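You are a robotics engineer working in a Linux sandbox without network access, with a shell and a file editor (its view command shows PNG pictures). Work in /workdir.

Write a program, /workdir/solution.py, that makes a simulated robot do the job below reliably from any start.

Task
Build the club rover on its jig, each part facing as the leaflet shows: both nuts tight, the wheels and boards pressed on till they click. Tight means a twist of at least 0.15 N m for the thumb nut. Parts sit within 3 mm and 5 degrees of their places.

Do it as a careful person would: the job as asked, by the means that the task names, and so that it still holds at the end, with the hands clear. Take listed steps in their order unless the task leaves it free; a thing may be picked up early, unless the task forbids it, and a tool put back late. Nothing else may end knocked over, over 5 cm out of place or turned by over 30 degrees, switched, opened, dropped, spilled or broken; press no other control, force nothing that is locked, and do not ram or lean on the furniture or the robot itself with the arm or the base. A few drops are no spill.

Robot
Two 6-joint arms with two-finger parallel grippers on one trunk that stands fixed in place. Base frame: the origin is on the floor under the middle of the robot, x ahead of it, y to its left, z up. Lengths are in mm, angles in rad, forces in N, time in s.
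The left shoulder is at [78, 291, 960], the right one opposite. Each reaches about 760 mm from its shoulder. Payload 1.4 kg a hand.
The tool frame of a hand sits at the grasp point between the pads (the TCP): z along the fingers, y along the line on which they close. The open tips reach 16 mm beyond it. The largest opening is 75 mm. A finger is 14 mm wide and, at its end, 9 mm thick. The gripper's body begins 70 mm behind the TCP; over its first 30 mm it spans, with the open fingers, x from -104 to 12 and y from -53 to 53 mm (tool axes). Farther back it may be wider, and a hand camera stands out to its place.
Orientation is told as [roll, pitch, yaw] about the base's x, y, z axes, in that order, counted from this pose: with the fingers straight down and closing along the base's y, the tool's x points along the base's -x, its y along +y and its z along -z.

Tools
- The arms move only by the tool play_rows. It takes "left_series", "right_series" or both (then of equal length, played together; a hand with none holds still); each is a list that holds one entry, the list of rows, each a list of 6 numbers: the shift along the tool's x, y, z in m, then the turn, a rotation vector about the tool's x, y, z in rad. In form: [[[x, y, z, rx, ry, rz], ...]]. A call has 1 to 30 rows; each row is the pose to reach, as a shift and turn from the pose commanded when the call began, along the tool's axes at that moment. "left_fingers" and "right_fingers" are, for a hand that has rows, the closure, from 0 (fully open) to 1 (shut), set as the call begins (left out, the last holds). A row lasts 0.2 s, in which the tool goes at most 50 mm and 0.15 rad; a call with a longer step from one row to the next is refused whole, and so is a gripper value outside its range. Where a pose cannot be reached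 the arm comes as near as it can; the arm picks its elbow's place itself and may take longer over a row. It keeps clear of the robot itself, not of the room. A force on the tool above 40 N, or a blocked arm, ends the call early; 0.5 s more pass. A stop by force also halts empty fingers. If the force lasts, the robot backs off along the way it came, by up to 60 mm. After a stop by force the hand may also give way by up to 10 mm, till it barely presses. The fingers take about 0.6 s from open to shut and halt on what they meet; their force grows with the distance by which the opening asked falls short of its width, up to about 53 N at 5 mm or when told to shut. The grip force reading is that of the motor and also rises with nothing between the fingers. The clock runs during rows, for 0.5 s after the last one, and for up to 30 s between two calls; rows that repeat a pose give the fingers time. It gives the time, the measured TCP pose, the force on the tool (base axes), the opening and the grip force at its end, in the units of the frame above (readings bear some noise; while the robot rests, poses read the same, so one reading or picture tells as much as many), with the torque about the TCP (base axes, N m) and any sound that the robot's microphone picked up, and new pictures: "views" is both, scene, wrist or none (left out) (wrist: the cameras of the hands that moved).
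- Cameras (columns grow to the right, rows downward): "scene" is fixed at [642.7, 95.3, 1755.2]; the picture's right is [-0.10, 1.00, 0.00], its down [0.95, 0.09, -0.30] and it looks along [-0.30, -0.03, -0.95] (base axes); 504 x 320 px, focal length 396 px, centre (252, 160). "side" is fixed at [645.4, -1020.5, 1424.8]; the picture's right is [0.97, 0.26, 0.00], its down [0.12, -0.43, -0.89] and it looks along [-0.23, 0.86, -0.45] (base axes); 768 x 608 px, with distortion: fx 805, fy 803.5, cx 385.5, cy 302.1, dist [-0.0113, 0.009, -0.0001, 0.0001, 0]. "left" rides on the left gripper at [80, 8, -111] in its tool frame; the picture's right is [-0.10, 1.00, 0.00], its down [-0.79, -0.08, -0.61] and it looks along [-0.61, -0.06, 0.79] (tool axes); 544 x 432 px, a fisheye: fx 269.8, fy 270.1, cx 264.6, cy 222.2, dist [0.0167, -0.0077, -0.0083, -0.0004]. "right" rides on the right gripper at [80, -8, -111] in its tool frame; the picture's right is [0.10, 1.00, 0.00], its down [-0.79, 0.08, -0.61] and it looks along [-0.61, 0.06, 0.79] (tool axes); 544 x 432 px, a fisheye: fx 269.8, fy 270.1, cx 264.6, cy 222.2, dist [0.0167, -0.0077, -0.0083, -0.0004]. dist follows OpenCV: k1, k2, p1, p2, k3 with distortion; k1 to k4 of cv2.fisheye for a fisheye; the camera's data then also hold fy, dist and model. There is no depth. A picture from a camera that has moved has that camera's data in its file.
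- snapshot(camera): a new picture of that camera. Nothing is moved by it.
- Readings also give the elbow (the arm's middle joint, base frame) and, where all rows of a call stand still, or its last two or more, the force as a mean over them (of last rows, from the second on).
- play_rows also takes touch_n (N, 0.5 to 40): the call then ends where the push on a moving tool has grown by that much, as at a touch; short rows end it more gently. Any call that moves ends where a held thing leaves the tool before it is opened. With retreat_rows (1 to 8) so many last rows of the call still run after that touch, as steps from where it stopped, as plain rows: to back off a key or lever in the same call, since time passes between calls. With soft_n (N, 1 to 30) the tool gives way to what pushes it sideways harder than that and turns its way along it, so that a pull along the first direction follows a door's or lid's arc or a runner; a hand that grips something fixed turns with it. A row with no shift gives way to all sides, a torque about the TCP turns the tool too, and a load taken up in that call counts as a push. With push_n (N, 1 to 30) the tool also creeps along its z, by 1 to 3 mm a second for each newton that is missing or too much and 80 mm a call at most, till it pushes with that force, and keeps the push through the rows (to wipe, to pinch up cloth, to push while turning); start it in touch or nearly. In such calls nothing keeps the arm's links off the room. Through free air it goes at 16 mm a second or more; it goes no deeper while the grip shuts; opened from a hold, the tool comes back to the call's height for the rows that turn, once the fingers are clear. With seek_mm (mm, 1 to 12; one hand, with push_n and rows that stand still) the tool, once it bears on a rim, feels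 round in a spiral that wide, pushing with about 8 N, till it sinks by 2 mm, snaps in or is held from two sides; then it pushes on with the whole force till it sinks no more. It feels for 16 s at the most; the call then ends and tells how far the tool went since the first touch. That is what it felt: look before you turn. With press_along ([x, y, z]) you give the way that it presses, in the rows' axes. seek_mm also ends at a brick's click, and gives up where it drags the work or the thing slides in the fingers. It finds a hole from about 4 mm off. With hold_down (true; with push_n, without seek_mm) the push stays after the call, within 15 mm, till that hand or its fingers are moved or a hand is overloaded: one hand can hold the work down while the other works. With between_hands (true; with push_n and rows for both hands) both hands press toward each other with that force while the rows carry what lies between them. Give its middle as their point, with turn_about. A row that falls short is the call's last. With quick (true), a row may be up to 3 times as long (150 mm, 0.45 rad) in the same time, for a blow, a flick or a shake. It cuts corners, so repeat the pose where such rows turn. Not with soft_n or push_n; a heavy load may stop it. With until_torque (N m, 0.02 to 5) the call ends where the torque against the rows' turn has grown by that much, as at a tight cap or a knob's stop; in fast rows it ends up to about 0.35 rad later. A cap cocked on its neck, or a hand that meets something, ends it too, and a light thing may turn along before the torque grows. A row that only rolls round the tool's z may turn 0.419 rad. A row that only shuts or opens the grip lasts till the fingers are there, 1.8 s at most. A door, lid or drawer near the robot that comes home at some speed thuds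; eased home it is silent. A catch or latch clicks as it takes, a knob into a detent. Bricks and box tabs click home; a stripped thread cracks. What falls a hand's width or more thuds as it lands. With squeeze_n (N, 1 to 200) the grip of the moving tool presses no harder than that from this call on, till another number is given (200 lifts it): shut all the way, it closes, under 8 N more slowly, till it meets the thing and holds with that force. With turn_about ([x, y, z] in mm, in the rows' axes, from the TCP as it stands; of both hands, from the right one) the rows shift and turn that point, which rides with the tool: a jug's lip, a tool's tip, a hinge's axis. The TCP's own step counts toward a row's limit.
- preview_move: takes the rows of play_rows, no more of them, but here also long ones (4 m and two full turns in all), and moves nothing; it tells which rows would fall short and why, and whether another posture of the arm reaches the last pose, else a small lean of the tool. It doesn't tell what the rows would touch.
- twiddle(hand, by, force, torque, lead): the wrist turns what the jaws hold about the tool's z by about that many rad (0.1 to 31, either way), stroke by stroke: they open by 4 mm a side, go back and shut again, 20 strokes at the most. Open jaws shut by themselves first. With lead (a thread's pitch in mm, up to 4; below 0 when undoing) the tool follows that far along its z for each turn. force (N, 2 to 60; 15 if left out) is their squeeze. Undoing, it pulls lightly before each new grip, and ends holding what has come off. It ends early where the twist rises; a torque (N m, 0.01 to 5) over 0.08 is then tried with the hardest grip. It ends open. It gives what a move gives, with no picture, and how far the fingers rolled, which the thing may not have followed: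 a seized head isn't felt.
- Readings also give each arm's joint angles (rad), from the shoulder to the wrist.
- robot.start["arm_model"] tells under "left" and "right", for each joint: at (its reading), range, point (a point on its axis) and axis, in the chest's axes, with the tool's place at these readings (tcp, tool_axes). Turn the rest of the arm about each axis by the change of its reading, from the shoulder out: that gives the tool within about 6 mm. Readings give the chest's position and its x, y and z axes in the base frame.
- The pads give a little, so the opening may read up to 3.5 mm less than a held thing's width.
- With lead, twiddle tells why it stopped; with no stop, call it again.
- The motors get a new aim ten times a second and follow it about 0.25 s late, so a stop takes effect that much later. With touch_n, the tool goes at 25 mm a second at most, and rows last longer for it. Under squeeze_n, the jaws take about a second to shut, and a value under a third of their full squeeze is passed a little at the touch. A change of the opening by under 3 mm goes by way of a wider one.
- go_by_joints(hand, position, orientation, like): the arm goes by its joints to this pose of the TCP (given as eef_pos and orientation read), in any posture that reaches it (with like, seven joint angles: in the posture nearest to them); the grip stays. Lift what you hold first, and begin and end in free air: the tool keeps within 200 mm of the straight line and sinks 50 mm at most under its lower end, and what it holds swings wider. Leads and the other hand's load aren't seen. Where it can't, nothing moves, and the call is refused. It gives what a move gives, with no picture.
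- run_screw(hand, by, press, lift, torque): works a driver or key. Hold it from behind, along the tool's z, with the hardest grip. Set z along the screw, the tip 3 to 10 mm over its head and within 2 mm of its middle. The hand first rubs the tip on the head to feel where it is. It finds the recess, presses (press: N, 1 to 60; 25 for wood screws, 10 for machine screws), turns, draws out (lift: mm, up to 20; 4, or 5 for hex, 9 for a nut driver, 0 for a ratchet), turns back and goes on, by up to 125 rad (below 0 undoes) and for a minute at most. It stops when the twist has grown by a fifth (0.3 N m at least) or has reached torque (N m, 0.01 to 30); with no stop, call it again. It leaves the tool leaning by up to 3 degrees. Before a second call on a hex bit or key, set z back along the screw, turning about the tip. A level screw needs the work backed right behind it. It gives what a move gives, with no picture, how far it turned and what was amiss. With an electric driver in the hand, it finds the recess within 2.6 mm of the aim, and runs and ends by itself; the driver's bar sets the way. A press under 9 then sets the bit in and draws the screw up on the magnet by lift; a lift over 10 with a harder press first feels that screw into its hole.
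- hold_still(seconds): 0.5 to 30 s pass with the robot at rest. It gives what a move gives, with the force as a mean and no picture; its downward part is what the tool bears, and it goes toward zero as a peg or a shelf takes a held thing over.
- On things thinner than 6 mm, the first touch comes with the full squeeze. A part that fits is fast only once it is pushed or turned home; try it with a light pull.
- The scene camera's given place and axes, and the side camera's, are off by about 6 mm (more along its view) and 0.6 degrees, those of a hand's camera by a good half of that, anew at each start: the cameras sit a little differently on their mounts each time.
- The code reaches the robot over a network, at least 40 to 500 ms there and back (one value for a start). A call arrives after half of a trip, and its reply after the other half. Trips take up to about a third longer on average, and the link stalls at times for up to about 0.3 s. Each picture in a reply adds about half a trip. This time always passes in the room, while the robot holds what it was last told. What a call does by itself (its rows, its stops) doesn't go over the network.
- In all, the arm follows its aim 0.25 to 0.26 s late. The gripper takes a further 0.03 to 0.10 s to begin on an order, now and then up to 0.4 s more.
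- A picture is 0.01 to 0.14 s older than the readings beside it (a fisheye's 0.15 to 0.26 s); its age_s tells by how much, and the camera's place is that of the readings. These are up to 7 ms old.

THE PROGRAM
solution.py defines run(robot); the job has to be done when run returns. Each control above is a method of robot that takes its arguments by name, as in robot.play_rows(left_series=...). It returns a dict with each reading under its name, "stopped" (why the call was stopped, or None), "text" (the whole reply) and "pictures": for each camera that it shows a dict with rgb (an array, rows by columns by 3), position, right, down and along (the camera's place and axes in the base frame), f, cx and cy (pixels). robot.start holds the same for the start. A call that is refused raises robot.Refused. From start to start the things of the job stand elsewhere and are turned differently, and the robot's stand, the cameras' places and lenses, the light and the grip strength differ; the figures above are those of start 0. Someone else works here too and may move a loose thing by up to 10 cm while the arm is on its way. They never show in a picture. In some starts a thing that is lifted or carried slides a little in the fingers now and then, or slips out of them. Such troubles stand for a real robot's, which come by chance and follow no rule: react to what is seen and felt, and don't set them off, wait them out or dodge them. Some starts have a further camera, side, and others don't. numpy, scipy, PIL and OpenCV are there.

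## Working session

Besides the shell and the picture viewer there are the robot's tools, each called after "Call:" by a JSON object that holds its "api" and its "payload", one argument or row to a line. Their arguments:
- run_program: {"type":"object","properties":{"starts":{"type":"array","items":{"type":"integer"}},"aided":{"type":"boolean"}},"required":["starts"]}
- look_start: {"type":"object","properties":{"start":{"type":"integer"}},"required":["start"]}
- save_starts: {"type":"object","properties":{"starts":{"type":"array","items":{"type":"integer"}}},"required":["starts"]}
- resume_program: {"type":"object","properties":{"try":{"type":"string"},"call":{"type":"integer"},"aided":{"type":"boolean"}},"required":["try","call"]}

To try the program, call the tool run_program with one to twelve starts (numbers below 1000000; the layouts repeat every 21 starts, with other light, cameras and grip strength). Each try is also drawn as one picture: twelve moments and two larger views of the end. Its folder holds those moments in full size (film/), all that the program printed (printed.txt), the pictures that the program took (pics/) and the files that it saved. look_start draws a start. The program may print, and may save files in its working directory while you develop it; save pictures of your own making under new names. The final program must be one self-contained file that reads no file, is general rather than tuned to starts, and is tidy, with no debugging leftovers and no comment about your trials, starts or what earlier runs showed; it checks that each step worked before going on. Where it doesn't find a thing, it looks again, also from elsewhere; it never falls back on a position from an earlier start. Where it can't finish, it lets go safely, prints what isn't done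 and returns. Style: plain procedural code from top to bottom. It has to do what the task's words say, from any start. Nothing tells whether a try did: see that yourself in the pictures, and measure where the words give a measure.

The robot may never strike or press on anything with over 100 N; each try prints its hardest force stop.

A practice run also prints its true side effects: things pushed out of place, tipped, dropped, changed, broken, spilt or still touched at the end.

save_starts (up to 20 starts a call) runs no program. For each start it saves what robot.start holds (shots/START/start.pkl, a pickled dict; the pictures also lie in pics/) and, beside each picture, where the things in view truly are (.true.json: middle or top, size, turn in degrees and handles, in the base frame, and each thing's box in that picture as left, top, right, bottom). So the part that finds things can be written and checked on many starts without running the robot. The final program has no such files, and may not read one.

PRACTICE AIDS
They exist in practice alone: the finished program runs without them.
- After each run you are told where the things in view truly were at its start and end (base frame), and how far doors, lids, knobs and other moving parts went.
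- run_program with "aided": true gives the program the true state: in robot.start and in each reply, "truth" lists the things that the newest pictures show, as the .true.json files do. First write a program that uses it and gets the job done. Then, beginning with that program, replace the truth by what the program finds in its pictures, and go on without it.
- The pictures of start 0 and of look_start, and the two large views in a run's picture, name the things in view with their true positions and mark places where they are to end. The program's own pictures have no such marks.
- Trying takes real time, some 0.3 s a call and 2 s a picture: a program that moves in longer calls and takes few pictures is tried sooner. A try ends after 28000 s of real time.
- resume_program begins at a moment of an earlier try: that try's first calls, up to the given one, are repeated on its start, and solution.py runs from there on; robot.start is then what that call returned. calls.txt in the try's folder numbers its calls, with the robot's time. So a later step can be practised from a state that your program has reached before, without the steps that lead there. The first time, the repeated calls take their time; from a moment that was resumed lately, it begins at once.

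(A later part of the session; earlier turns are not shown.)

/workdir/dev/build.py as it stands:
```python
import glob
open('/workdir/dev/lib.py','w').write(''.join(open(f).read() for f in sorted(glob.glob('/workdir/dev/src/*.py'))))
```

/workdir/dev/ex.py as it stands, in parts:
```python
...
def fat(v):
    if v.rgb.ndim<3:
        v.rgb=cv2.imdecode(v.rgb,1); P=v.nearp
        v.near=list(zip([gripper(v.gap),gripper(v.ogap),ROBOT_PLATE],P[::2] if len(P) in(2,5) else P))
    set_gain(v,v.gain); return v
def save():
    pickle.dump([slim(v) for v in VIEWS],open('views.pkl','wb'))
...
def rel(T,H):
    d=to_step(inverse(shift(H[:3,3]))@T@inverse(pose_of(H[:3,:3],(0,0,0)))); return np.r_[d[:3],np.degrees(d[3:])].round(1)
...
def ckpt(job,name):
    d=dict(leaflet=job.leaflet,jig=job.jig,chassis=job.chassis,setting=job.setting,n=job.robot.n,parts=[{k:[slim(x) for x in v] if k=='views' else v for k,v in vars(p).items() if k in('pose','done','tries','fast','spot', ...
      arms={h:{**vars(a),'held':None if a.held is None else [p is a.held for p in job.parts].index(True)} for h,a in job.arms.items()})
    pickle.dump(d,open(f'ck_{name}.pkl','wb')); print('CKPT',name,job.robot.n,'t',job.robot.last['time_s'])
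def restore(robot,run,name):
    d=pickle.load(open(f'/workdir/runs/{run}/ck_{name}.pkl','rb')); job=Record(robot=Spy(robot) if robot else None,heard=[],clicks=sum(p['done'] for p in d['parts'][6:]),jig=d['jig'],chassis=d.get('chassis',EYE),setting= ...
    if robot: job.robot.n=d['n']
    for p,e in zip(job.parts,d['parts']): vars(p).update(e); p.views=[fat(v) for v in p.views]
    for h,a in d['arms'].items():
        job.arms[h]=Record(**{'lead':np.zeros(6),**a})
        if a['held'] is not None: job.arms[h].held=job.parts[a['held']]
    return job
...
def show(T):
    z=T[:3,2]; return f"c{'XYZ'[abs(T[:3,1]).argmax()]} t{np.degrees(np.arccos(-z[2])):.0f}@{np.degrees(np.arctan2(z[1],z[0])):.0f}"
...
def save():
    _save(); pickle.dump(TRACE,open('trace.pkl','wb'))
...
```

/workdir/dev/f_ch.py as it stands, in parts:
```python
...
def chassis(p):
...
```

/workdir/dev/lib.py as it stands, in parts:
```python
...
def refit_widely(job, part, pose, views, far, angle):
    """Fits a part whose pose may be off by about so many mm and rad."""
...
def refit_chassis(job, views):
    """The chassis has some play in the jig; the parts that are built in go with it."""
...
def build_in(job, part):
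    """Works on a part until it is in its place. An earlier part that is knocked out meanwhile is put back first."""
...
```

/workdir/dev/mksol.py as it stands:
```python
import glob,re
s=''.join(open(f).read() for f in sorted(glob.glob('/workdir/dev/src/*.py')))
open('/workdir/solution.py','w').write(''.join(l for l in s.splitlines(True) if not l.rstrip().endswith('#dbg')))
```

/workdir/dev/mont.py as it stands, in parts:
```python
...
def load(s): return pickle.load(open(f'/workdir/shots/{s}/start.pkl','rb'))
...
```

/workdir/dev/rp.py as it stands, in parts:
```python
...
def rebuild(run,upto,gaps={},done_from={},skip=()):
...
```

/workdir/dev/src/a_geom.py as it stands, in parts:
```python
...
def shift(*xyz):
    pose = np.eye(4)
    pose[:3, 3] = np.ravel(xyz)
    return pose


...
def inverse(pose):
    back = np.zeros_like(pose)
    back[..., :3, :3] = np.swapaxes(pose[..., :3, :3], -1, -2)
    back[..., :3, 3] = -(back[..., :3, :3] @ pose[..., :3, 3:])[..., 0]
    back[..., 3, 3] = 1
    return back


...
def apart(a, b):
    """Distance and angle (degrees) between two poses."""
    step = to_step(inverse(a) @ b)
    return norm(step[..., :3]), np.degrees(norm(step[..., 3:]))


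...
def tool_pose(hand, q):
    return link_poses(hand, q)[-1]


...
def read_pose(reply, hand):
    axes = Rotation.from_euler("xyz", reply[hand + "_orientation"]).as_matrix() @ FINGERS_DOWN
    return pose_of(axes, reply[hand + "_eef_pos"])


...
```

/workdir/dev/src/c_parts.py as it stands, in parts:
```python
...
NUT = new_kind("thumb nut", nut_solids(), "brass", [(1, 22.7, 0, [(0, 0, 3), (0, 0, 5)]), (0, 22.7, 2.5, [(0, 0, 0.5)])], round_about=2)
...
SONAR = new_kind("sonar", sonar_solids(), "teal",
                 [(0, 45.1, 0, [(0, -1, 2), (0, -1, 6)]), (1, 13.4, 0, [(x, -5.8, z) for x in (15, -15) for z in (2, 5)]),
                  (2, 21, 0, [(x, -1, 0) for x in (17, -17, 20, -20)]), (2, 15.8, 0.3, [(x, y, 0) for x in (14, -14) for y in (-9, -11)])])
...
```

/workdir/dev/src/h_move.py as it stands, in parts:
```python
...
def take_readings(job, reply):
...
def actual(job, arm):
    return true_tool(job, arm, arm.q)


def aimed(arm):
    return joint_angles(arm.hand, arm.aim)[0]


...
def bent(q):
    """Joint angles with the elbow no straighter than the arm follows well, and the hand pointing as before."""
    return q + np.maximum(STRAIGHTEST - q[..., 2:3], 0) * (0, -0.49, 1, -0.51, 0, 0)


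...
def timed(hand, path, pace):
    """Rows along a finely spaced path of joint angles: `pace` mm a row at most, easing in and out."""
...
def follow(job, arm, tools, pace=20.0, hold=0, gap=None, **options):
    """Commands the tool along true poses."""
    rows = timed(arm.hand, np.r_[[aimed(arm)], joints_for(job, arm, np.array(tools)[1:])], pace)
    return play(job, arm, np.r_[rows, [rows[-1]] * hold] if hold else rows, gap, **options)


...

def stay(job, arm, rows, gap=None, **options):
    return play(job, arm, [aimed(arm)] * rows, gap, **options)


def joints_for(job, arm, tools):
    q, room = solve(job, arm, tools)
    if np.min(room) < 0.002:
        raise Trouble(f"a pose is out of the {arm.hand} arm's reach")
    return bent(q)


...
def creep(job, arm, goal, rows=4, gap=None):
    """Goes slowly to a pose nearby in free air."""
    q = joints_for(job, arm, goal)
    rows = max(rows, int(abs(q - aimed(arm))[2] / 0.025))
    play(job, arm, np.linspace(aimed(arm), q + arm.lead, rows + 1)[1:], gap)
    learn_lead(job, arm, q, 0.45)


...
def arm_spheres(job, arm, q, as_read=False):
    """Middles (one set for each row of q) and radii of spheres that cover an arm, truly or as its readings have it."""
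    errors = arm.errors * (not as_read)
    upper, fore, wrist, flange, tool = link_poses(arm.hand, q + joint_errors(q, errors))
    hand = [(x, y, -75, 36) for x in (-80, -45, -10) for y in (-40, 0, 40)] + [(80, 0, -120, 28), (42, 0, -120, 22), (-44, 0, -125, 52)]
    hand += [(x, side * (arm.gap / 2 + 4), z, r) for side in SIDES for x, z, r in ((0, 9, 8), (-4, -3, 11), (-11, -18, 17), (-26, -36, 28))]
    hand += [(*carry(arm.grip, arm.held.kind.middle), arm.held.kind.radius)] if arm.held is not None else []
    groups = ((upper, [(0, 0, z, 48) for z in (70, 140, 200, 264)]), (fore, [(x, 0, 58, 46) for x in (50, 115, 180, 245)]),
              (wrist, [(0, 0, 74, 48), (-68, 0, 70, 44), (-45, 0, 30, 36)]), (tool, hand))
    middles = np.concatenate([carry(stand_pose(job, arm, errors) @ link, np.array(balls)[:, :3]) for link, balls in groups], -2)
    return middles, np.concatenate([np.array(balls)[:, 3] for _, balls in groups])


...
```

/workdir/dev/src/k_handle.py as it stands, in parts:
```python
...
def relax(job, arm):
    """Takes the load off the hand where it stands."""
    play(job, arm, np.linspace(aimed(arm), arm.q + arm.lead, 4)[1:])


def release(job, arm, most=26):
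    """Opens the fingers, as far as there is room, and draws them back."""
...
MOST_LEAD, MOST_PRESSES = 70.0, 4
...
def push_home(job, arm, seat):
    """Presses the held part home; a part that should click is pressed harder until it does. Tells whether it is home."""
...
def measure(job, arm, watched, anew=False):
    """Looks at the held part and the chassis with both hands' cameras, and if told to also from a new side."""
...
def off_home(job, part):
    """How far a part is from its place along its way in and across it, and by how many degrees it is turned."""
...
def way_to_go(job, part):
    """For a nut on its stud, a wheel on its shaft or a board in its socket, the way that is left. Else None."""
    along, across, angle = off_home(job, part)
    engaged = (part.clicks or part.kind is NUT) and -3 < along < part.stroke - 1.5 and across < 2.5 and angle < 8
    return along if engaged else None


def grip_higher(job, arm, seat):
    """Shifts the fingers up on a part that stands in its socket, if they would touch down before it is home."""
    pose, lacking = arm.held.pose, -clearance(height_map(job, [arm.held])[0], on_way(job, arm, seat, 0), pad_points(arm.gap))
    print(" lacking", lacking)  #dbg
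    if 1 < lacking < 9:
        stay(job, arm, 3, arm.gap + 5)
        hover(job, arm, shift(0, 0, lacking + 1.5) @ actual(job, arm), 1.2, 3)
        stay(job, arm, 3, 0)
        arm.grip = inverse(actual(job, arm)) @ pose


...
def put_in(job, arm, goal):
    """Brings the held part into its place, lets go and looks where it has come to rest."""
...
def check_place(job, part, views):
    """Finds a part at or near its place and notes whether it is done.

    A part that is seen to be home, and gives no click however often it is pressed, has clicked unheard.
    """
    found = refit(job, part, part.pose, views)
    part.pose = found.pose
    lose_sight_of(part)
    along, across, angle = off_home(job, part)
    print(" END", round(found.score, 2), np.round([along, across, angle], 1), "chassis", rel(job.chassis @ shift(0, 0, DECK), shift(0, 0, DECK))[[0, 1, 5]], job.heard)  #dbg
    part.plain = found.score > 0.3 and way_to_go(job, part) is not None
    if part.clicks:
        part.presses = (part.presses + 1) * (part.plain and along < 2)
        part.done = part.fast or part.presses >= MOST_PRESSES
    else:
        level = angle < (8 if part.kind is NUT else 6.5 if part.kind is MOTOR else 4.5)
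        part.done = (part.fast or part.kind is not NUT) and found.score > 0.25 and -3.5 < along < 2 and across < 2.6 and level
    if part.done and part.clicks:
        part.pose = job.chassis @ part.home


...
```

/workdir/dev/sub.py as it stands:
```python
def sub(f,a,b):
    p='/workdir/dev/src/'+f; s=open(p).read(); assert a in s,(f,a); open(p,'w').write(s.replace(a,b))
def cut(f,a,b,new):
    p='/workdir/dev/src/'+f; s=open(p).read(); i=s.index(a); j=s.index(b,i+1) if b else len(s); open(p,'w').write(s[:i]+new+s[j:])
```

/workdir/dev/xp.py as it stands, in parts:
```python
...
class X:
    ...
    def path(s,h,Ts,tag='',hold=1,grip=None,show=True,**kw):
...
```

```bash
cd /workdir/runs; for r in 051_start258 047_start272 061_start461 053_start277 055_start291; do echo "=== $r"; awk '/## sonar/{f=1} f' $r/log.txt | grep -E "##|push|END|again|hover" | sed 's/\[anew[^]]*\]\]//g' | cut -c1-170 | tail -28; done
```

```text
=== 051_start258
## line sensor right 28.7 cX t10@114 cX t10@-120 5.2 t 1239.8
## line sensor left 28.7 cX t10@60 cY t10@179 1.0 t 1287.2
  hover [-0.5  0.6  5.6  0.1  0.1  0.1]  [ 0.1 -1.1 -0.8]  True
 >> 611 ['heard: snap']   push 2.0 [ 0.3  0.  -1.5] snap
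 END 0.39 [-0.   0.4  0.7] chassis [-0.2 -0.  -0.3] ['snap']
## sonar right 21.0 cY t25@-179 cX t34@150 7.3 t 1339.8
## over to 13.4 cY t64@20 cY t5@1
  hover [-0.5  0.4  7.7  0.   0.1 -0.1]  [-0.8  0.4  4.8]  True
  push 4.0 [-1.7  0.1  3.6]  push 7.5 [-2.4  0.1  1.2]  push 10.5 [-2.2  0.2  0.8]  push 13.0 [-0.2 -0.2 -0.5]
  hover [-0.4  1.4 11.8  0.3  0.2 -0. ]  [-0.5 -0.5  3.3]  True
  push 4.0 [ 0.3 -0.9  2.2]  push 7.5 [-2.  -1.3  0.6]  push 10.5 [-1.6 -1.4 -0.2]  push 13.0 [-1.7 -0.9 -0.5]
  hover [-1.3  2.1 10.4  0.2  0.3  0.2]  [-2.2  0.6  2.5]  True
  push 4.0 [-2.4  0.3  1.5]  push 7.5 [-2.3  0.4  0.6]  push 10.5 [-3.2  0.2  0. ]  push 13.0 [-3.2 -0.3 -1.2]
  hover [ 0.3 -0.8  7.8 -0.1  0.1 -0.1]  [-0.4 -2.2  4.1]  True
  push 4.0 [-2.1 -2.3  3.7]  push 7.5 [-0.9 -1.9  2.1]  push 10.5 [-0.3 -1.9  1.8]  push 13.0 [-0.8 -3.2  0.5]
  hover [ 0.   3.  11.2  0.4  0.4 -0. ]  [ 1.5 -0.2  3.5]  True
  push 4.0 [ 1.7 -0.2  2.5]  push 7.5 [0.3 0.1 1.7]  push 10.5 [ 1.3 -0.2  0.6]  push 13.0 [-0.1 -0.5  0.2]
  hover [-0.2 -0.6  9.6 -0.1 -0.3  0.1]  [0.5 0.2 4.2]  True
  push 4.0 [0.4 0.6 3.1]  push 7.5 [-1.3  0.1  2.4]  push 10.5 [-1.3  0.1  1.4]  push 13.0 [-1.4 -0.5  0.5]
  hover [-2.   0.   9.7  0.2 -0.   0.1]  [-2.1 -0.5  4.2]  True
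  push 4.0 [-3.1 -0.5  3.1]  push 7.5 [-3.6 -1.2  1.7]  push 10.5 [-4.8 -1.5  1.1]  push 13.0 [-4.2 -1.5  0.6]
  hover [ 1.3 -2.1  7.4 -0.3  0.4 -0.2]  [ 2.  -1.9  4.5]  True
  push 4.0 [ 2.2 -2.1  3.5]  push 7.5 [ 1.8 -2.5  2.4]  push 10.5 [ 1.  -2.8  1.4]  push 13.0 [ 0.6 -2.9  1. ]
the sonar does not go in; trying again
## sonar right 45.1 cX t60@95 cX t5@-88 1.8 t 1590.0
  hover [ 0.7 -0.2  8.4  0.4  0.1  0. ]  [-0.5  0.9  6. ]  True
  push 4.0 [-0.3  0.7  4.9] pop  push 7.5 [-0.4 -1.2  2.6] pop >> 795 ['heard: snap']   push 10.5 [-0.6  1.   0.4] pop snap
 END 0.41 [0.7 0.9 0.4] chassis [1.5 0.7 0.7] ['pop', 'snap']
=== 047_start272
 >> 559 ['heard: snap']   push 2.0 [ 0.  -2.5 -0.7] snap
 END 0.61 [0.3 1.2 0.3] chassis [ 1.  -0.1 -0.7] ['snap']
## right wheel right 16 cX t56@90 LIFT 3.2 t 1269.7
## right wheel right 56 cY t9@60 cY t45@90 2.8 t 1313.5
  hover [ 9.3 -0.3 -0.7 -0.  -0.3 -0. ]  [ 4.6 -0.9  0. ]  [ 4.1 -0.2  1.3]  [ 1.3 -0.1  0.5]  True
  push 2.0 [-2.6  0.7  1.7] >> 608 ['heard: snap']   push 3.5 [-4.7  1.4  1. ] snap
 END 0.75 [0.2 0.6 2.5] chassis [ 0.6 -0.5  0.5] ['snap']
## controller right 46.0 cY t56@45 LOOSE 2.5 7.2 t 1415.5
## controller left 43.9 cY t15@0 cX t15@92 1.5 t 1465.5
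  hover [ 0.  -0.5  7.9 -0.2 -0.2 -0.2]  [0.1 0.6 3.8]  [ 0.7 -0.6  3.7]  [0.2 1.  3.7]  [ 0.7 -1.3  3.6]  [0.9 2.2 3.9]  [0.9 0.6 3.7]  [0.4 0.5 3.9]  [0.2 0.6 3.9]  [-0
  hover [ 0.5  0.   7.1 -0.   0.1  0.2]  [-0.7  1.   4.2]  [-0.1 -0.1  4.7]  [-0.7  2.1  4.5]  [ 0.5 -0.4  4.7]  [0.3 1.7 4.3]  [ 0.5 -0.5  3.9]  False
  hover [ 0.3  1.   7.5  0.  -0.2  0.1]  [-0.8  0.8  4.2]  [-0.5  0.1  4.3]  [-0.8  2.2  4.6]  [-0.1 -0.2  4.1]  [0.9 1.8 4.1]  [1.3 0.3 4.4]  [0.7 1.1 4.8]  [-0.1 -0.4  
  hover [ 1.1 -1.3  7.3  0.1 -0.  -0.1] >> 712 ['heard: snap']   [ 1.2 -1.4  0. ]  True
 END 0.62 [0.6 0.4 0.9] chassis [-0.1 -0.1  0.4] ['snap']
## line sensor right 28.7 cX t60@108 cX t60@120 8.0 t 1573.0
## line sensor left 28.7 cX t5@-61 cY t5@2 1.2 t 1620.2
  hover [ 0.6  0.3  7.9  0.4 -0.2 -0. ]  [ 0.  -0.1  4. ]  [0.  0.6 4. ]  [0.  0.6 4.2]  [ 0.  -2.1  3.9]  [0.4 1.  4.4]  [ 0.3 -0.7  4.1]  False
  hover [-0.7 -0.1  5.8 -0.2  0.   0.3] >> 766 ['heard: snap']   [-0.5 -0.  -1.6]  True
 END 0.54 [0.4 0.2 1.3] chassis [-0.3  0.5  0.7] ['snap']
## sonar left 45.1 cX t0@162 cX t0@-60 11.7 t 1695.8
## sonar right 21.0 cY t5@31 cY t51@161 8.0 t 1751.5
## over to 13.4 cX t47@31 cY t55@1
  hover [-0.4  0.   8.5 -0.2 -0.2 -0.1]  [-0.2 -0.8  5.4]  True
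  push 4.0 [-0.6 -0.5  3.3]  push 7.5 [-1.1 -1.8  1.3]  push 7.6 [-1.1 -2.3  0.9]
 END 0.41 [2.9 0.7 1.5] chassis [-0.3  0.2  0.7] []
## sonar left 45.1 cX t1@18 cX t0@135 0.5 t 1849.2
  push 4.0 [-0.3 -1.6  0.3]  push 7.5 [-0.4 -3.4 -1.2] >> 853 ['heard: snap']   push 10.5 [-0.9 -3.9 -4.1] snap
 END 0.55 [-1.   0.3  1.9] chassis [-0.2  0.1  0.5] ['snap']
=== 061_start461
## right wheel right 16 cX t58@90 cZ t81@125 10.2 t 1135.9
## over to 56 cZ t68@-35 cY t35@-0
  hover [10.1  0.6  3.   0.1 -0.1 -0.2]  [ 4.2 -0.1 -1.7]  [3.8 0.  1.6]  [ 4.1 -0.3  0.7]  [4.  0.3 0.9]  [3.8 0.3 0.9]  [4.  0.4 0.4]  [3.6 1.6 5.6]  [4.5 1.  0.3]  Fal
  hover [10.1  0.3  0.5  0.2 -0.  -0. ]  [ 4.8  0.7 -0.4]  [4.8 0.1 1.9]  [4.6 0.6 1.7]  [4.8 0.6 1.4]  [4.7 0.3 0.4]  [3.8 2.3 9.3]  [5.5 0.1 4.6]  [4.8 1.1 1.3]  [ 5.2 
  hover [10.6 -1.6  0.5 -0.   0.   0.1]  [ 6.1 -1.4  1.1]  [6.  0.2 5. ]  [6.1 0.3 0.6]  [ 6.4 -1.3  1.5]  [5.7 0.3 1.2]  [5.9 0.1 1.1]  [6.1 0.1 0.2]  [5.4 2.5 9.6]  [ 5
  hover [11.3  0.9  1.7  0.2 -0.4 -0.2]  [ 5.5  0.3 -3.9]  [5.5 0.3 0.6]  [ 5.6 -0.3  0.7]  [ 5.7  0.3 -0.3]  [5.8 0.4 3.2]  [ 6.1 -0.4 -0.9]  False
  hover [9.9 1.1 1.4 0.1 0.  0.1]  [ 5.2  0.1 -1.9]  [5.7 0.2 1.3]  [ 6.1 -0.1  1.9]  [ 5.5 -0.   0.7]  [5.4 0.3 2.4]  [ 6.3 -1.3  0.3]  False
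  hover [ 7.5 -1.7 -6.7 -0.4  0.7 -0.3]  [ 4.8  0.5 -4.4]  [ 5.   0.4 -1.8]  [ 5.6 -0.2 -1.7]  [ 5.5 -0.3 -1.9]  [ 5.5 -0.3 -1.3]  [ 5.3 -0.1  1.3]  [ 5.2  0.4 -3.1]  [4.
  hover [10.2 -1.4 -0.5  0.3  0.1  0.1]  [ 4.7 -1.5 -1.3]  [3.4 1.5 1.9]  [4.  0.6 1.3]  [3.6 1.2 0.7]  [3.6 1.2 0.3]  [0.6 0.3 0.3]  True
  push 2.0 [-2.   2.   0.6] >> 577 ['heard: snap']   push 3.5 [-3.5  2.7  0.6] 1
 END 0.65 [-0.7  0.7  2.1] chassis [-0.2  0.1  0.6] [1]
## controller right 46.0 cY t57@46 LOOSE 2.5 7.2 t 1393.8
## controller left 43.9 cY t15@-0 cX t15@91 1.4 t 1446.3
  hover [ 0.4  0.3  6.2 -0.  -0.1  0. ] >> 623 ['heard: snap']   [ 0.3  0.2 -0.7]  True
 END 0.62 [0.6 0.3 1.2] chassis [-0.3  0.1  0.5] [1]
## line sensor right 28.7 cX t60@108 cX t60@120 8.0 t 1489.0
## line sensor left 28.7 cX t10@-61 cY t10@0 1.1 t 1540.1
  hover [-0.1 -0.1  8.4  0.   0.1 -0.3] >> 664 ['heard: snap']   [-0.9  0.8 -1.8]  True
 END 0.57 [0.5 0.2 0.9] chassis [-0.4  0.6  0.7] [1]
## sonar left 45.1 cX t0@168 cY t0@-150 11.8 t 1594.9
## sonar right 21.0 cX t50@120 cX t56@136 8.8 t 1639.4
## over to 13.4 cZ t67@-24 cY t40@1
  hover [-1.8 -0.3  6.7  0.   0.1  0. ]  [-1.8 -0.4  5.7]  True
  push 4.0 [-2.1 -1.   3.6]  push 7.5 [-2.3 -1.1  1.8]  push 9.0 [-2.6 -1.3  0.7]
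 END 0.47 [3.1 1.1 3. ] chassis [-0.5  0.4  0.3] []
## sonar left 45.1 cX t12@79 cX t10@91 0.5 t 1733.6
  push 4.0 [-0.1 -0.9  1.3]  push 7.5 [-0.3 -1.7  0.5] >> 746 ['heard: snap']   push 10.5 [-0.2 -2.  -2.5] 1
 END 0.51 [-1.4  0.8  2.1] chassis [-0.2  0.1  0.3] [1]
=== 053_start277
## sonar right 21.0 cY t5@-158 cY t30@-118 7.1 t 1011.9
## over to 13.4 cZ t59@69 cY t10@180
  hover [-0.2 -1.   7.2 -0.3 -0.2 -0.2]  [0.4 0.2 4.3]  True
  push 4.0 [ 0.9 -0.1  3.4]  push 7.5 [ 1.2 -0.6  2.4]  push 10.5 [ 3.  -0.2  2.4]  push 13.0 [ 2.5 -0.3  1.7]
  hover [-0.3  0.1  9.   0.3  0.2 -0. ]  [ 0.6 -0.7  3.5]  True
  push 4.0 [ 1.7 -0.5  2.7]  push 7.5 [ 1.2 -1.3  1.6]  push 10.5 [ 2.4 -1.2  1. ] >> 473 ['heard: snap']   push 13.0 [ 3.8 -0.1 -4.6] snap
 END 0.38 [-1.5  0.3  2.7] chassis [-0.  -0.3 -0. ] ['snap']
=== 055_start291
## sonar right 21.0 cX t35@64 cX t43@91 10.1 t 1696.6
## over to 13.4 cY t56@-26 cY t15@-0
  hover [ 0.8  0.5  9.8  0.  -0.  -0.2]  [-1.2 -0.6  4.3]  True
  push 4.0 [-1.5 -0.6  3.3]  push 7.5 [-1.6 -0.6  2.5]  push 10.5 [-1.4 -0.5  1.9]  push 13.0 [ 0.2 -1.9  0.7]
  hover [-0.2  0.6  9.8 -0.  -0.1  0.2]  [ 0.  -0.4  4.4]  True
  push 4.0 [-0.1 -0.   3.2]  push 7.5 [-0.8 -0.   0.8] >> 687 ['heard: snap']   push 10.5 [-1.2 -0.2 -2.6] 1
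 END 0.41 [-0.   0.5  1.1] chassis [-0.3  0.7  0.3] [1]
```

```bash
cd /workdir/dev; export OMP_NUM_THREADS=1 OPENBLAS_NUM_THREADS=1; cp -r src src_066; cat sub.py; grep -n "glide\|follow(" src/*.py; sed -n '/^def put_in/,/^def check_place/p' src/k_handle.py; grep -n "\.side\b\|side=side" src/*.py; sed -n '/^def play/,/^def regain_aim/p' src/h_move.py
```

```text
def sub(f,a,b):
    p='/workdir/dev/src/'+f; s=open(p).read(); assert a in s,(f,a); open(p,'w').write(s.replace(a,b))
def cut(f,a,b,new):
    p='/workdir/dev/src/'+f; s=open(p).read(); i=s.index(a); j=s.index(b,i+1) if b else len(s); open(p,'w').write(s[:i]+new+s[j:])
src/h_move.py:95:def follow(job, arm, tools, pace=20.0, hold=0, gap=None, **options):
src/h_move.py:101:def glide(job, arm, goal, pace=20.0, hold=0, gap=None, **options):
src/h_move.py:102:    return follow(job, arm, between(commanded(job, arm), goal, 12), pace, hold, gap, **options)
src/k_handle.py:52:    follow(job, arm, [shift(out * job.jig[0, :3] + up * UP) @ tool for out, up in steps], 12)
def put_in(job, arm, goal):
    """Brings the held part into its place, lets go and looks where it has come to rest."""
    part, seat, views = arm.held, inverse(job.chassis) @ goal, []
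    part.turns = 0
    if way_to_go(job, part) is None:
        travel_to(job, arm, on_way(job, arm, seat, part.stroke - part.drop + 8))
        views = [look(job, arm)]
        check_grip(job, arm, views)
        views += watch(job, arm, part)
        refit_chassis(job, views)
        check_grip(job, arm, views)
        for attempt, aside in enumerate(FEELING_SPOTS[[0, 0, 1, 2, 3, 0, 4, 5]] * (1 + 0.3 * min(part.tries, 2))):
            if attempt:
                creep(job, arm, on_way(job, arm, seat, part.stroke - part.drop + 7))
                views = measure(job, arm, len(views) > 1, attempt % 3 == 2)
            if arm.fit < 0.35:
                views = measure(job, arm, len(views) > 1)
            if arm.fit < 0.23:
                raise Trouble(f"it is not clear how the {part.name} sits in the fingers")
            check_seated(job, views)
            if corner_first(job, arm, seat) if part.foot else feel_in(job, arm, seat, aside):
                if push_home(job, arm, seat):
                    break
                relax(job, arm)
                measure(job, arm, len(views) > 1)
                if (way_to_go(job, part) or 9) < 3.5:
                    break
                if part.kind is SONAR:
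                    grip_higher(job, arm, seat)
        else:
            creep(job, arm, on_way(job, arm, seat, part.stroke - part.drop + 9))
            raise Trouble(f"the {part.name} does not go in")
    else:
        push_home(job, arm, seat)
    relax(job, arm)
    release(job, arm)
    part.pose = job.chassis @ shift(-part.way * 5 * (part.kind is NUT)) @ pose_of(seat[:3, :3], part.home[:3, 3])
    if part.kind is CLAMP:
        homes = job.chassis @ part.home @ part.kind.turns
        part.pose = homes[apart(homes, part.pose)[1].argmin()]
    part.fast = clicked(job)
    views = measure(job, arm, len(views) > 1)
    check_place(job, part, views)
    if part.kind is CLAMP:
        check_seated(job, views)


def check_place(job, part, views):
src/c_parts.py:177:                      sink=sink, forces=forces, way=np.array(way, float), side=side, plug=np.array(plug, float), foot=foot,
src/c_parts.py:182:    parts += [part(MOTOR, shift(side * MOTOR_BAY[0], MOTOR_BAY[1], axle) @ turn(1, np.pi * (side < 0)), 5.5, 2, side=side,
src/c_parts.py:185:    parts += [part(NUT, shift(side * STUD[0], STUD[1], DECK + 37.4), 10, 4, side=side) for side in SIDES]
def play(job, arm, path, gap=None, **options):
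    """Plays rows of joint angles, and opens or shuts the fingers to `gap` as they begin. Gives the last reply."""
    aims = tool_pose(arm.hand, bent(np.array(path)))
    if gap is not None:
        options[arm.hand + "_fingers"] = float(np.clip(1 - gap / 75, 0, 1))
    for first in range(0, len(aims), 30):
        batch = aims[first:first + 30]
        rows = to_step(inverse(arm.aim) @ batch) * (0.001, 0.001, 0.001, 1, 1, 1)
        try:
            reply = job.robot.play_rows(**{arm.hand + "_series": [rows.tolist()]}, **options)
        except job.robot.Refused as refusal:
            raise Trouble(f"a move of the {arm.hand} arm was refused: {refusal}") from refusal
        take_readings(job, reply)
        arm.aim = batch[-1]
        short = [f"{key}: {value}" for key, value in reply.items() if "out of reach" in key]
        if reply["stopped"] or short:
            arm.aim, arm.lost = read_pose(reply, arm.hand), True
        if short or (reply["stopped"] and "until_torque" not in options):
            raise Trouble(f"the {arm.hand} arm was stopped: {reply['stopped'] or short[0]}")
    return reply


def regain_aim(job, arm):
```

```bash
cd /workdir/dev; export OMP_NUM_THREADS=1 OPENBLAS_NUM_THREADS=1; python3 - <<'E'
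from sub import *
cut('h_move.py','def follow(','def stay(','''def follow(job, arm, tools, pace):
    """Commands the tool along true poses."""
    return play(job, arm, timed(arm.hand, np.r_[[aimed(arm)], joints_for(job, arm, np.array(tools)[1:])], pace))


''')
sub('h_move.py','''def play(job, arm, path, gap=None, **options):
    """Plays rows of joint angles, and opens or shuts the fingers to `gap` as they begin. Gives the last reply."""
    aims = tool_pose(arm.hand, bent(np.array(path)))
''','''def short_rows(arm, path, stretch):
    """Rows of joint angles, with more put in wherever a step is longer than `stretch` plain rows may be."""
    stops = np.r_[[aimed(arm)], path]
    tools = tool_pose(arm.hand, stops)
    far, angle = apart(tools[:-1], tools[1:])
    counts = (np.maximum(far / 49, angle / 8.5) / stretch).astype(int) + 1
    return np.concatenate([np.linspace(a, b, count + 1)[1:] for a, b, count in zip(stops, stops[1:], counts)])


def play(job, arm, path, gap=None, **options):
    """Plays rows of joint angles, and opens or shuts the fingers to `gap` as they begin. Gives the last reply."""
    aims = tool_pose(arm.hand, short_rows(arm, bent(np.array(path)), 3 if "quick" in options else 1))
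''')
sub('h_move.py','upper, fore, wrist, flange, tool = link_poses','upper, fore, wrist, _, tool = link_poses')
sub('c_parts.py','way=np.array(way, float), side=side, plug','way=np.array(way, float), plug')
sub('k_handle.py','''                if push_home(job, arm, seat):
                    break
                relax(job, arm)
                measure(job, arm, len(views) > 1)
                if (way_to_go(job, part) or 9) < 3.5:
                    break
''','''                if push_home(job, arm, seat) and part.kind is not NUT:
                    break
                relax(job, arm)
                measure(job, arm, len(views) > 1)
                if stays_put(job, part, attempt):
                    break
''')
sub('k_handle.py','''def grip_higher(''','''def stays_put(job, part, attempt):
    """Whether a held part is seen to be far enough in to be let go. Pins that have entered would lift the chassis if drawn out."""
    along, across, angle = off_home(job, part)
    print("  stays", np.round([along, across, angle], 1))  #dbg
    if part.kind is NUT:
        return 0 < along < 7.8 and across < 3 and angle < 14
    return -3 < along < (min(4.5 + 0.3 * attempt, 5.1) if part.kind is SONAR else 3.5) and across < 2.5 and angle < 8


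def grip_higher(''')
sub('k_handle.py','''        part.done = part.fast or part.presses >= MOST_PRESSES
''','''        part.done = part.fast or part.presses >= MOST_PRESSES
        part.tries += not part.done
''')
E
python3 build.py
cat > t3.py <<'E'
from rp import *
job,V=pickle.load(open('r474.pkl','rb')); V={i:fat(v) for i,v in V.items()}
job,V=rebuild('066_start474',564,{(530,650,'left'):12},{0:72,1:100,2:130,3:156,4:290,5:392,6:423,7:451,8:476,9:502},skip=(100,400))
part=job.parts[10]; arm=job.arms['left']; refit_chassis(job,[V[561],V[562],V[564]])
f=refit_widely(job,part,shift(-3.7,-2.1,7.8)@part.home,[V[561],V[562],V[564]],3,.1); print(f.score,rel(f.pose,part.home))
arm.grip=inverse(V[561].tool)@f.pose; arm.held=part; arm.width=13.4; part.pose=f.pose; part.origin=shift(0,0,0)
import os; os.makedirs('/workdir/runs/x474',exist_ok=True); os.chdir('/workdir/runs/x474'); ckpt(job,'a')
job,V=rebuild('066_start478',296,{(294,296,'right'):21.5},{0:96,1:122,2:147,3:169,4:277})
part=job.parts[5]; arm=job.arms['right']; refit_chassis(job,[V[294],V[296]])
f=refit_widely(job,part,shift(0,0,18)@part.home,[V[294],V[296]],3,.1); print(f.score,rel(f.pose,part.home),off_home(job,Record(**{**vars(part),'pose':f.pose})),(inverse(V[294].tool)@f.pose).round(2),show(V[294].tool))
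arm.grip=inverse(V[294].tool)@f.pose; arm.held=part; arm.width=22.7; part.pose=f.pose; part.origin=shift(0,0,0)
os.makedirs('/workdir/runs/x478',exist_ok=True); os.chdir('/workdir/runs/x478'); ckpt(job,'a')
E
time python3 t3.py 2>&1 | sed 's/\[anew[^]]*\]\]//g'; sed -n 505,520p ../runs/066_start474/calls.txt
cat > ../solution.py <<'E'
import sys; sys.path.insert(0,'/workdir/dev')
from ex import *
import contextlib, traceback
def run(robot):
    son=robot.start['time_s']>1000
    with open('log.txt','w') as f, contextlib.redirect_stdout(f):
      try:
        job=restore(robot,'x474' if son else 'x478','a'); part=job.parts[10 if son else 5]; arm=job.arms['left' if son else 'right']
        take_readings(job,robot.start)
        for a in job.arms.values(): a.aim=read_pose(robot.start,a.hand); a.lost=False
        print('before',off_home(job,part),arm.gap)
        measure(job,arm,True); ok=stays_put(job,part,2 if son else 0); print('stays',ok,arm.fit)
        if ok:
            relax(job,arm); release(job,arm); part.pose=job.chassis@shift(0,0,0 if son else 5)@part.home; check_place(job,part,measure(job,arm,True))
        else:
            creep(job,arm,shift(0,0,9)@actual(job,arm)); part.pose=actual(job,arm)@arm.grip
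            T=job.chassis@part.home@part.kind.turns; T=T[apart(T,part.pose)[1].argmin()]
            put_in(job,arm,shift(0,0,part.drop)@T)
        if son: build_in(job,part)
      except Exception: traceback.print_exc(file=sys.stdout)
      save()
    print(open('log.txt').read())
E
```

```text
mount True
mount True
leaflet [-40. 170.] -2 2.51 0.18
  0.45727365462020564 [-5.2 -2.3  7.5 -0.9  4.7 -1.3]
CKPT a 510 t 0
mount True
mount True
leaflet [ 15. 180.] 4 3.4 0.46
 0.6168896044346761 [ 1.1 -1.2 21.3 -1.1  0.1  2.3] (np.float64(21.312592539264415), np.float64(2.054299091845624), np.float64(1.0935828399505751)) [[ 0.19 -0.79 -0.59  1.33]
 [-0.97 -0.23 -0.01  0.16]
 [-0.13  0.57 -0.81 15.06]
 [ 0.    0.    0.    1.  ]] cX t35@106
CKPT a 254 t 0
505 1431.5 s snapshot
506 1436.0 s play_rows
507 1436.9 s snapshot
508 1438.2 s snapshot
509 1442.0 s play_rows
510 1443.0 s snapshot
511 1445.4 s play_rows
512 1447.8 s play_rows
513 1449.4 s play_rows
514 1450.8 s play_rows
515 1452.3 s play_rows
516 1453.8 s play_rows
517 1454.8 s snapshot
518 1456.1 s snapshot
519 1458.4 s play_rows
520 1459.4 s snapshot
real	0m44.788s
user	0m43.571s
sys	0m1.279s
```

Call:
{"api": "resume_program", "payload": {
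  "try": "066_start478",
  "call": 266
}}

```text
start 478: the program ran to its end; ended at 699 s after 9 calls; force stops 0; side effects: none; picture: runs/067_start478/film.png
truly, at the start (base frame, mm): battery holder middle [667.0, -81.0, 760.0], turned 1.0 degrees; gear motor middle [451.0, 36.0, 761.0], turned 82.0 degrees; gear motor middle [450.0, -277.0, 761.0], turned 97.0 degrees; motor clamp middle [446.0, 140.0, 762.0], turned -90.0 degrees; thumb nut middle [480.0, 252.0, 749.0], turned -9.0 degrees; thumb nut middle [388.0, 200.0, 757.0], turned 164.0 degrees; drive wheel middle [590.0, 40.0, 778.0], turned 180.0 degrees; drive wheel middle [589.0, -280.0, 778.0], turned 0.0 degrees; controller board middle [498.0, -480.0, 756.0], turned 117.0 degrees; line sensor middle [387.0, -468.0, 762.0], turned -163.0 degrees; sonar module middle [385.0, -273.0, 758.0], turned 119.0 degrees; rover chassis middle [525.0, -120.0, 787.0], turned -90.0 degrees; green work board middle [516.0, -120.0, 757.0], turned -90.0 degrees; black banana plug middle [620.0, 428.0, 746.0], turned 91.0 degrees; black banana plug middle [620.0, 388.0, 746.0], turned 112.0 degrees; yellow banana plug middle [620.0, 364.0, 746.0], turned 91.0 degrees
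truly, at the end (base frame, mm): battery holder middle [573.0, -120.0, 784.0], turned 91.0 degrees; gear motor middle [571.0, -67.0, 785.0], turned 47.0 degrees; gear motor middle [572.0, -173.0, 785.0], turned -174.0 degrees; motor clamp middle [581.0, -120.0, 800.0], turned -88.0 degrees; thumb nut middle [581.0, -93.0, 811.0], turned -100.0 degrees; thumb nut middle [694.0, -140.0, 747.0], turned 77.0 degrees; drive wheel middle [590.0, 40.0, 778.0], turned 180.0 degrees; drive wheel middle [589.0, -280.0, 778.0], turned 0.0 degrees; controller board middle [498.0, -480.0, 756.0], turned 117.0 degrees; line sensor middle [387.0, -468.0, 762.0], turned -163.0 degrees; sonar module middle [385.0, -273.0, 758.0], turned 119.0 degrees; rover chassis middle [525.0, -120.0, 787.0], turned -90.0 degrees; green work board middle [516.0, -120.0, 757.0], turned -90.0 degrees; rover leaflet middle [807.0, -130.0, 873.0], turned -88.0 degrees; red banana plug middle [620.0, 260.0, 746.0], turned 94.0 degrees; knurled nut middle [619.0, -545.0, 757.0], turned 180.0 degrees
before (np.float64(5.883622109033354), np.float64(9.023638460731167), np.float64(1.0609230793675677)) 45.0
 grip 0.13 124 [ -9.1  -0.    5.7  -0.  -13.4   0. ]
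  stays [ 7.7 19.  14.4]
stays False 0.13250917934523038
 grip 0.11 91 [ 7.8 -0.2 -0.6  0.1 11.9 -0. ]
 watch 310 0.1 [ 0.5  0.8 -0.3] grip 0.2 119 [ 3.1  0.4 -2.2 -0.1  9.8 -0.1]
 grip 0.21 116 [-0.9  0.2  1.3 -0.   0.4 -0.1]
Traceback (most recent call last):
  File "solution.py", line 18, in run
    put_in(job,arm,shift(0,0,part.drop)@T)
    ~~~~~~^^^^^^^^^^^^^^^^^^^^^^^^^^^^^^^^
  File "/workdir/dev/lib.py", line 2281, in put_in
    raise Trouble(f"it is not clear how the {part.name} sits in the fingers")
lib.Trouble: it is not clear how the right thumb nut sits in the fingers
```

```bash
cd /workdir/dev; export OMP_NUM_THREADS=1 OPENBLAS_NUM_THREADS=1; cat > t4.py <<'E'
from ex import *
job=restore(None,'x478','a'); arm=job.arms['right']; arm.aim=tool_pose('right',arm.q)
for d,s in ((0.01,1),(0.1,1),(0.3,1),(0.3,3),(0,1)):
    P=arm.q+np.outer([1,1,1.2,2],[d,0,d,0,d,0]); R=short_rows(arm,P,s); T=tool_pose('right',np.r_[[arm.q],R]); print(len(R),np.max(apart(T[:-1],T[1:]),1).round(1),np.abs(R[-1]-P[-1]).max())
print(short_rows(arm,bent(np.array([arm.q]*3)),1).shape, short_rows(arm,bent(np.array([arm.q])),1).shape)
p=job.parts[5]; p.pose=job.chassis@shift(0.5,0,4.5)@p.home; print(stays_put(job,p,0)); p.pose=shift(9,0,1)@p.pose; print(stays_put(job,p,0))
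p=job.parts[10]; p.pose=job.chassis@shift(0.5,0,4.2)@p.home; print(stays_put(job,p,0)); p.pose=shift(0,0,2)@p.pose; print(stays_put(job,p,3))
E
python3 t4.py; cd ..; python3 dev/mksol.py; python3 -c "import ast;ast.parse(open('solution.py').read())"; diff runs/066_start470/solution.py solution.py
```

```text
4 [5.8 0.8] 0.0
5 [42.4  6.8] 0.0
9 [43.   7.9] 0.0
5 [96.2 22.9] 0.0
4 [0. 0.] 0.0
(3, 6) (1, 6)
  stays [4.5 0.5 0. ]
True
  stays [5.5 9.5 0. ]
False
  stays [4.2 0.5 0. ]
True
  stays [6.2 0.5 0. ]
False
563c563
<                       sink=sink, forces=forces, way=np.array(way, float), side=side, plug=np.array(plug, float), foot=foot,
---
>                       sink=sink, forces=forces, way=np.array(way, float), plug=np.array(plug, float), foot=foot,
974a975,983
> def short_rows(arm, path, stretch):
>     """Rows of joint angles, with more put in wherever a step is longer than `stretch` plain rows may be."""
>     stops = np.r_[[aimed(arm)], path]
>     tools = tool_pose(arm.hand, stops)
>     far, angle = apart(tools[:-1], tools[1:])
>     counts = (np.maximum(far / 49, angle / 8.5) / stretch).astype(int) + 1
>     return np.concatenate([np.linspace(a, b, count + 1)[1:] for a, b, count in zip(stops, stops[1:], counts)])
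> 
> 
977c986
<     aims = tool_pose(arm.hand, bent(np.array(path)))
---
>     aims = tool_pose(arm.hand, short_rows(arm, bent(np.array(path)), 3 if "quick" in options else 1))
1029c1038
< def follow(job, arm, tools, pace=20.0, hold=0, gap=None, **options):
---
> def follow(job, arm, tools, pace):
1031,1036c1040
<     rows = timed(arm.hand, np.r_[[aimed(arm)], joints_for(job, arm, np.array(tools)[1:])], pace)
<     return play(job, arm, np.r_[rows, [rows[-1]] * hold] if hold else rows, gap, **options)
< 
< 
< def glide(job, arm, goal, pace=20.0, hold=0, gap=None, **options):
<     return follow(job, arm, between(commanded(job, arm), goal, 12), pace, hold, gap, **options)
---
>     return play(job, arm, timed(arm.hand, np.r_[[aimed(arm)], joints_for(job, arm, np.array(tools)[1:])], pace))
1084c1088
<     upper, fore, wrist, flange, tool = link_poses(arm.hand, q + joint_errors(q, errors))
---
>     upper, fore, wrist, _, tool = link_poses(arm.hand, q + joint_errors(q, errors))
2202a2207,2214
> def stays_put(job, part, attempt):
>     """Whether a held part is seen to be far enough in to be let go. Pins that have entered would lift the chassis if drawn out."""
>     along, across, angle = off_home(job, part)
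>     if part.kind is NUT:
>         return 0 < along < 7.8 and across < 3 and angle < 14
>     return -3 < along < (min(4.5 + 0.3 * attempt, 5.1) if part.kind is SONAR else 3.5) and across < 2.5 and angle < 8
> 
> 
2246c2258
<                 if push_home(job, arm, seat):
---
>                 if push_home(job, arm, seat) and part.kind is not NUT:
2250c2262
<                 if (way_to_go(job, part) or 9) < 3.5:
---
>                 if stays_put(job, part, attempt):
2284a2297
>         part.tries += not part.done
```

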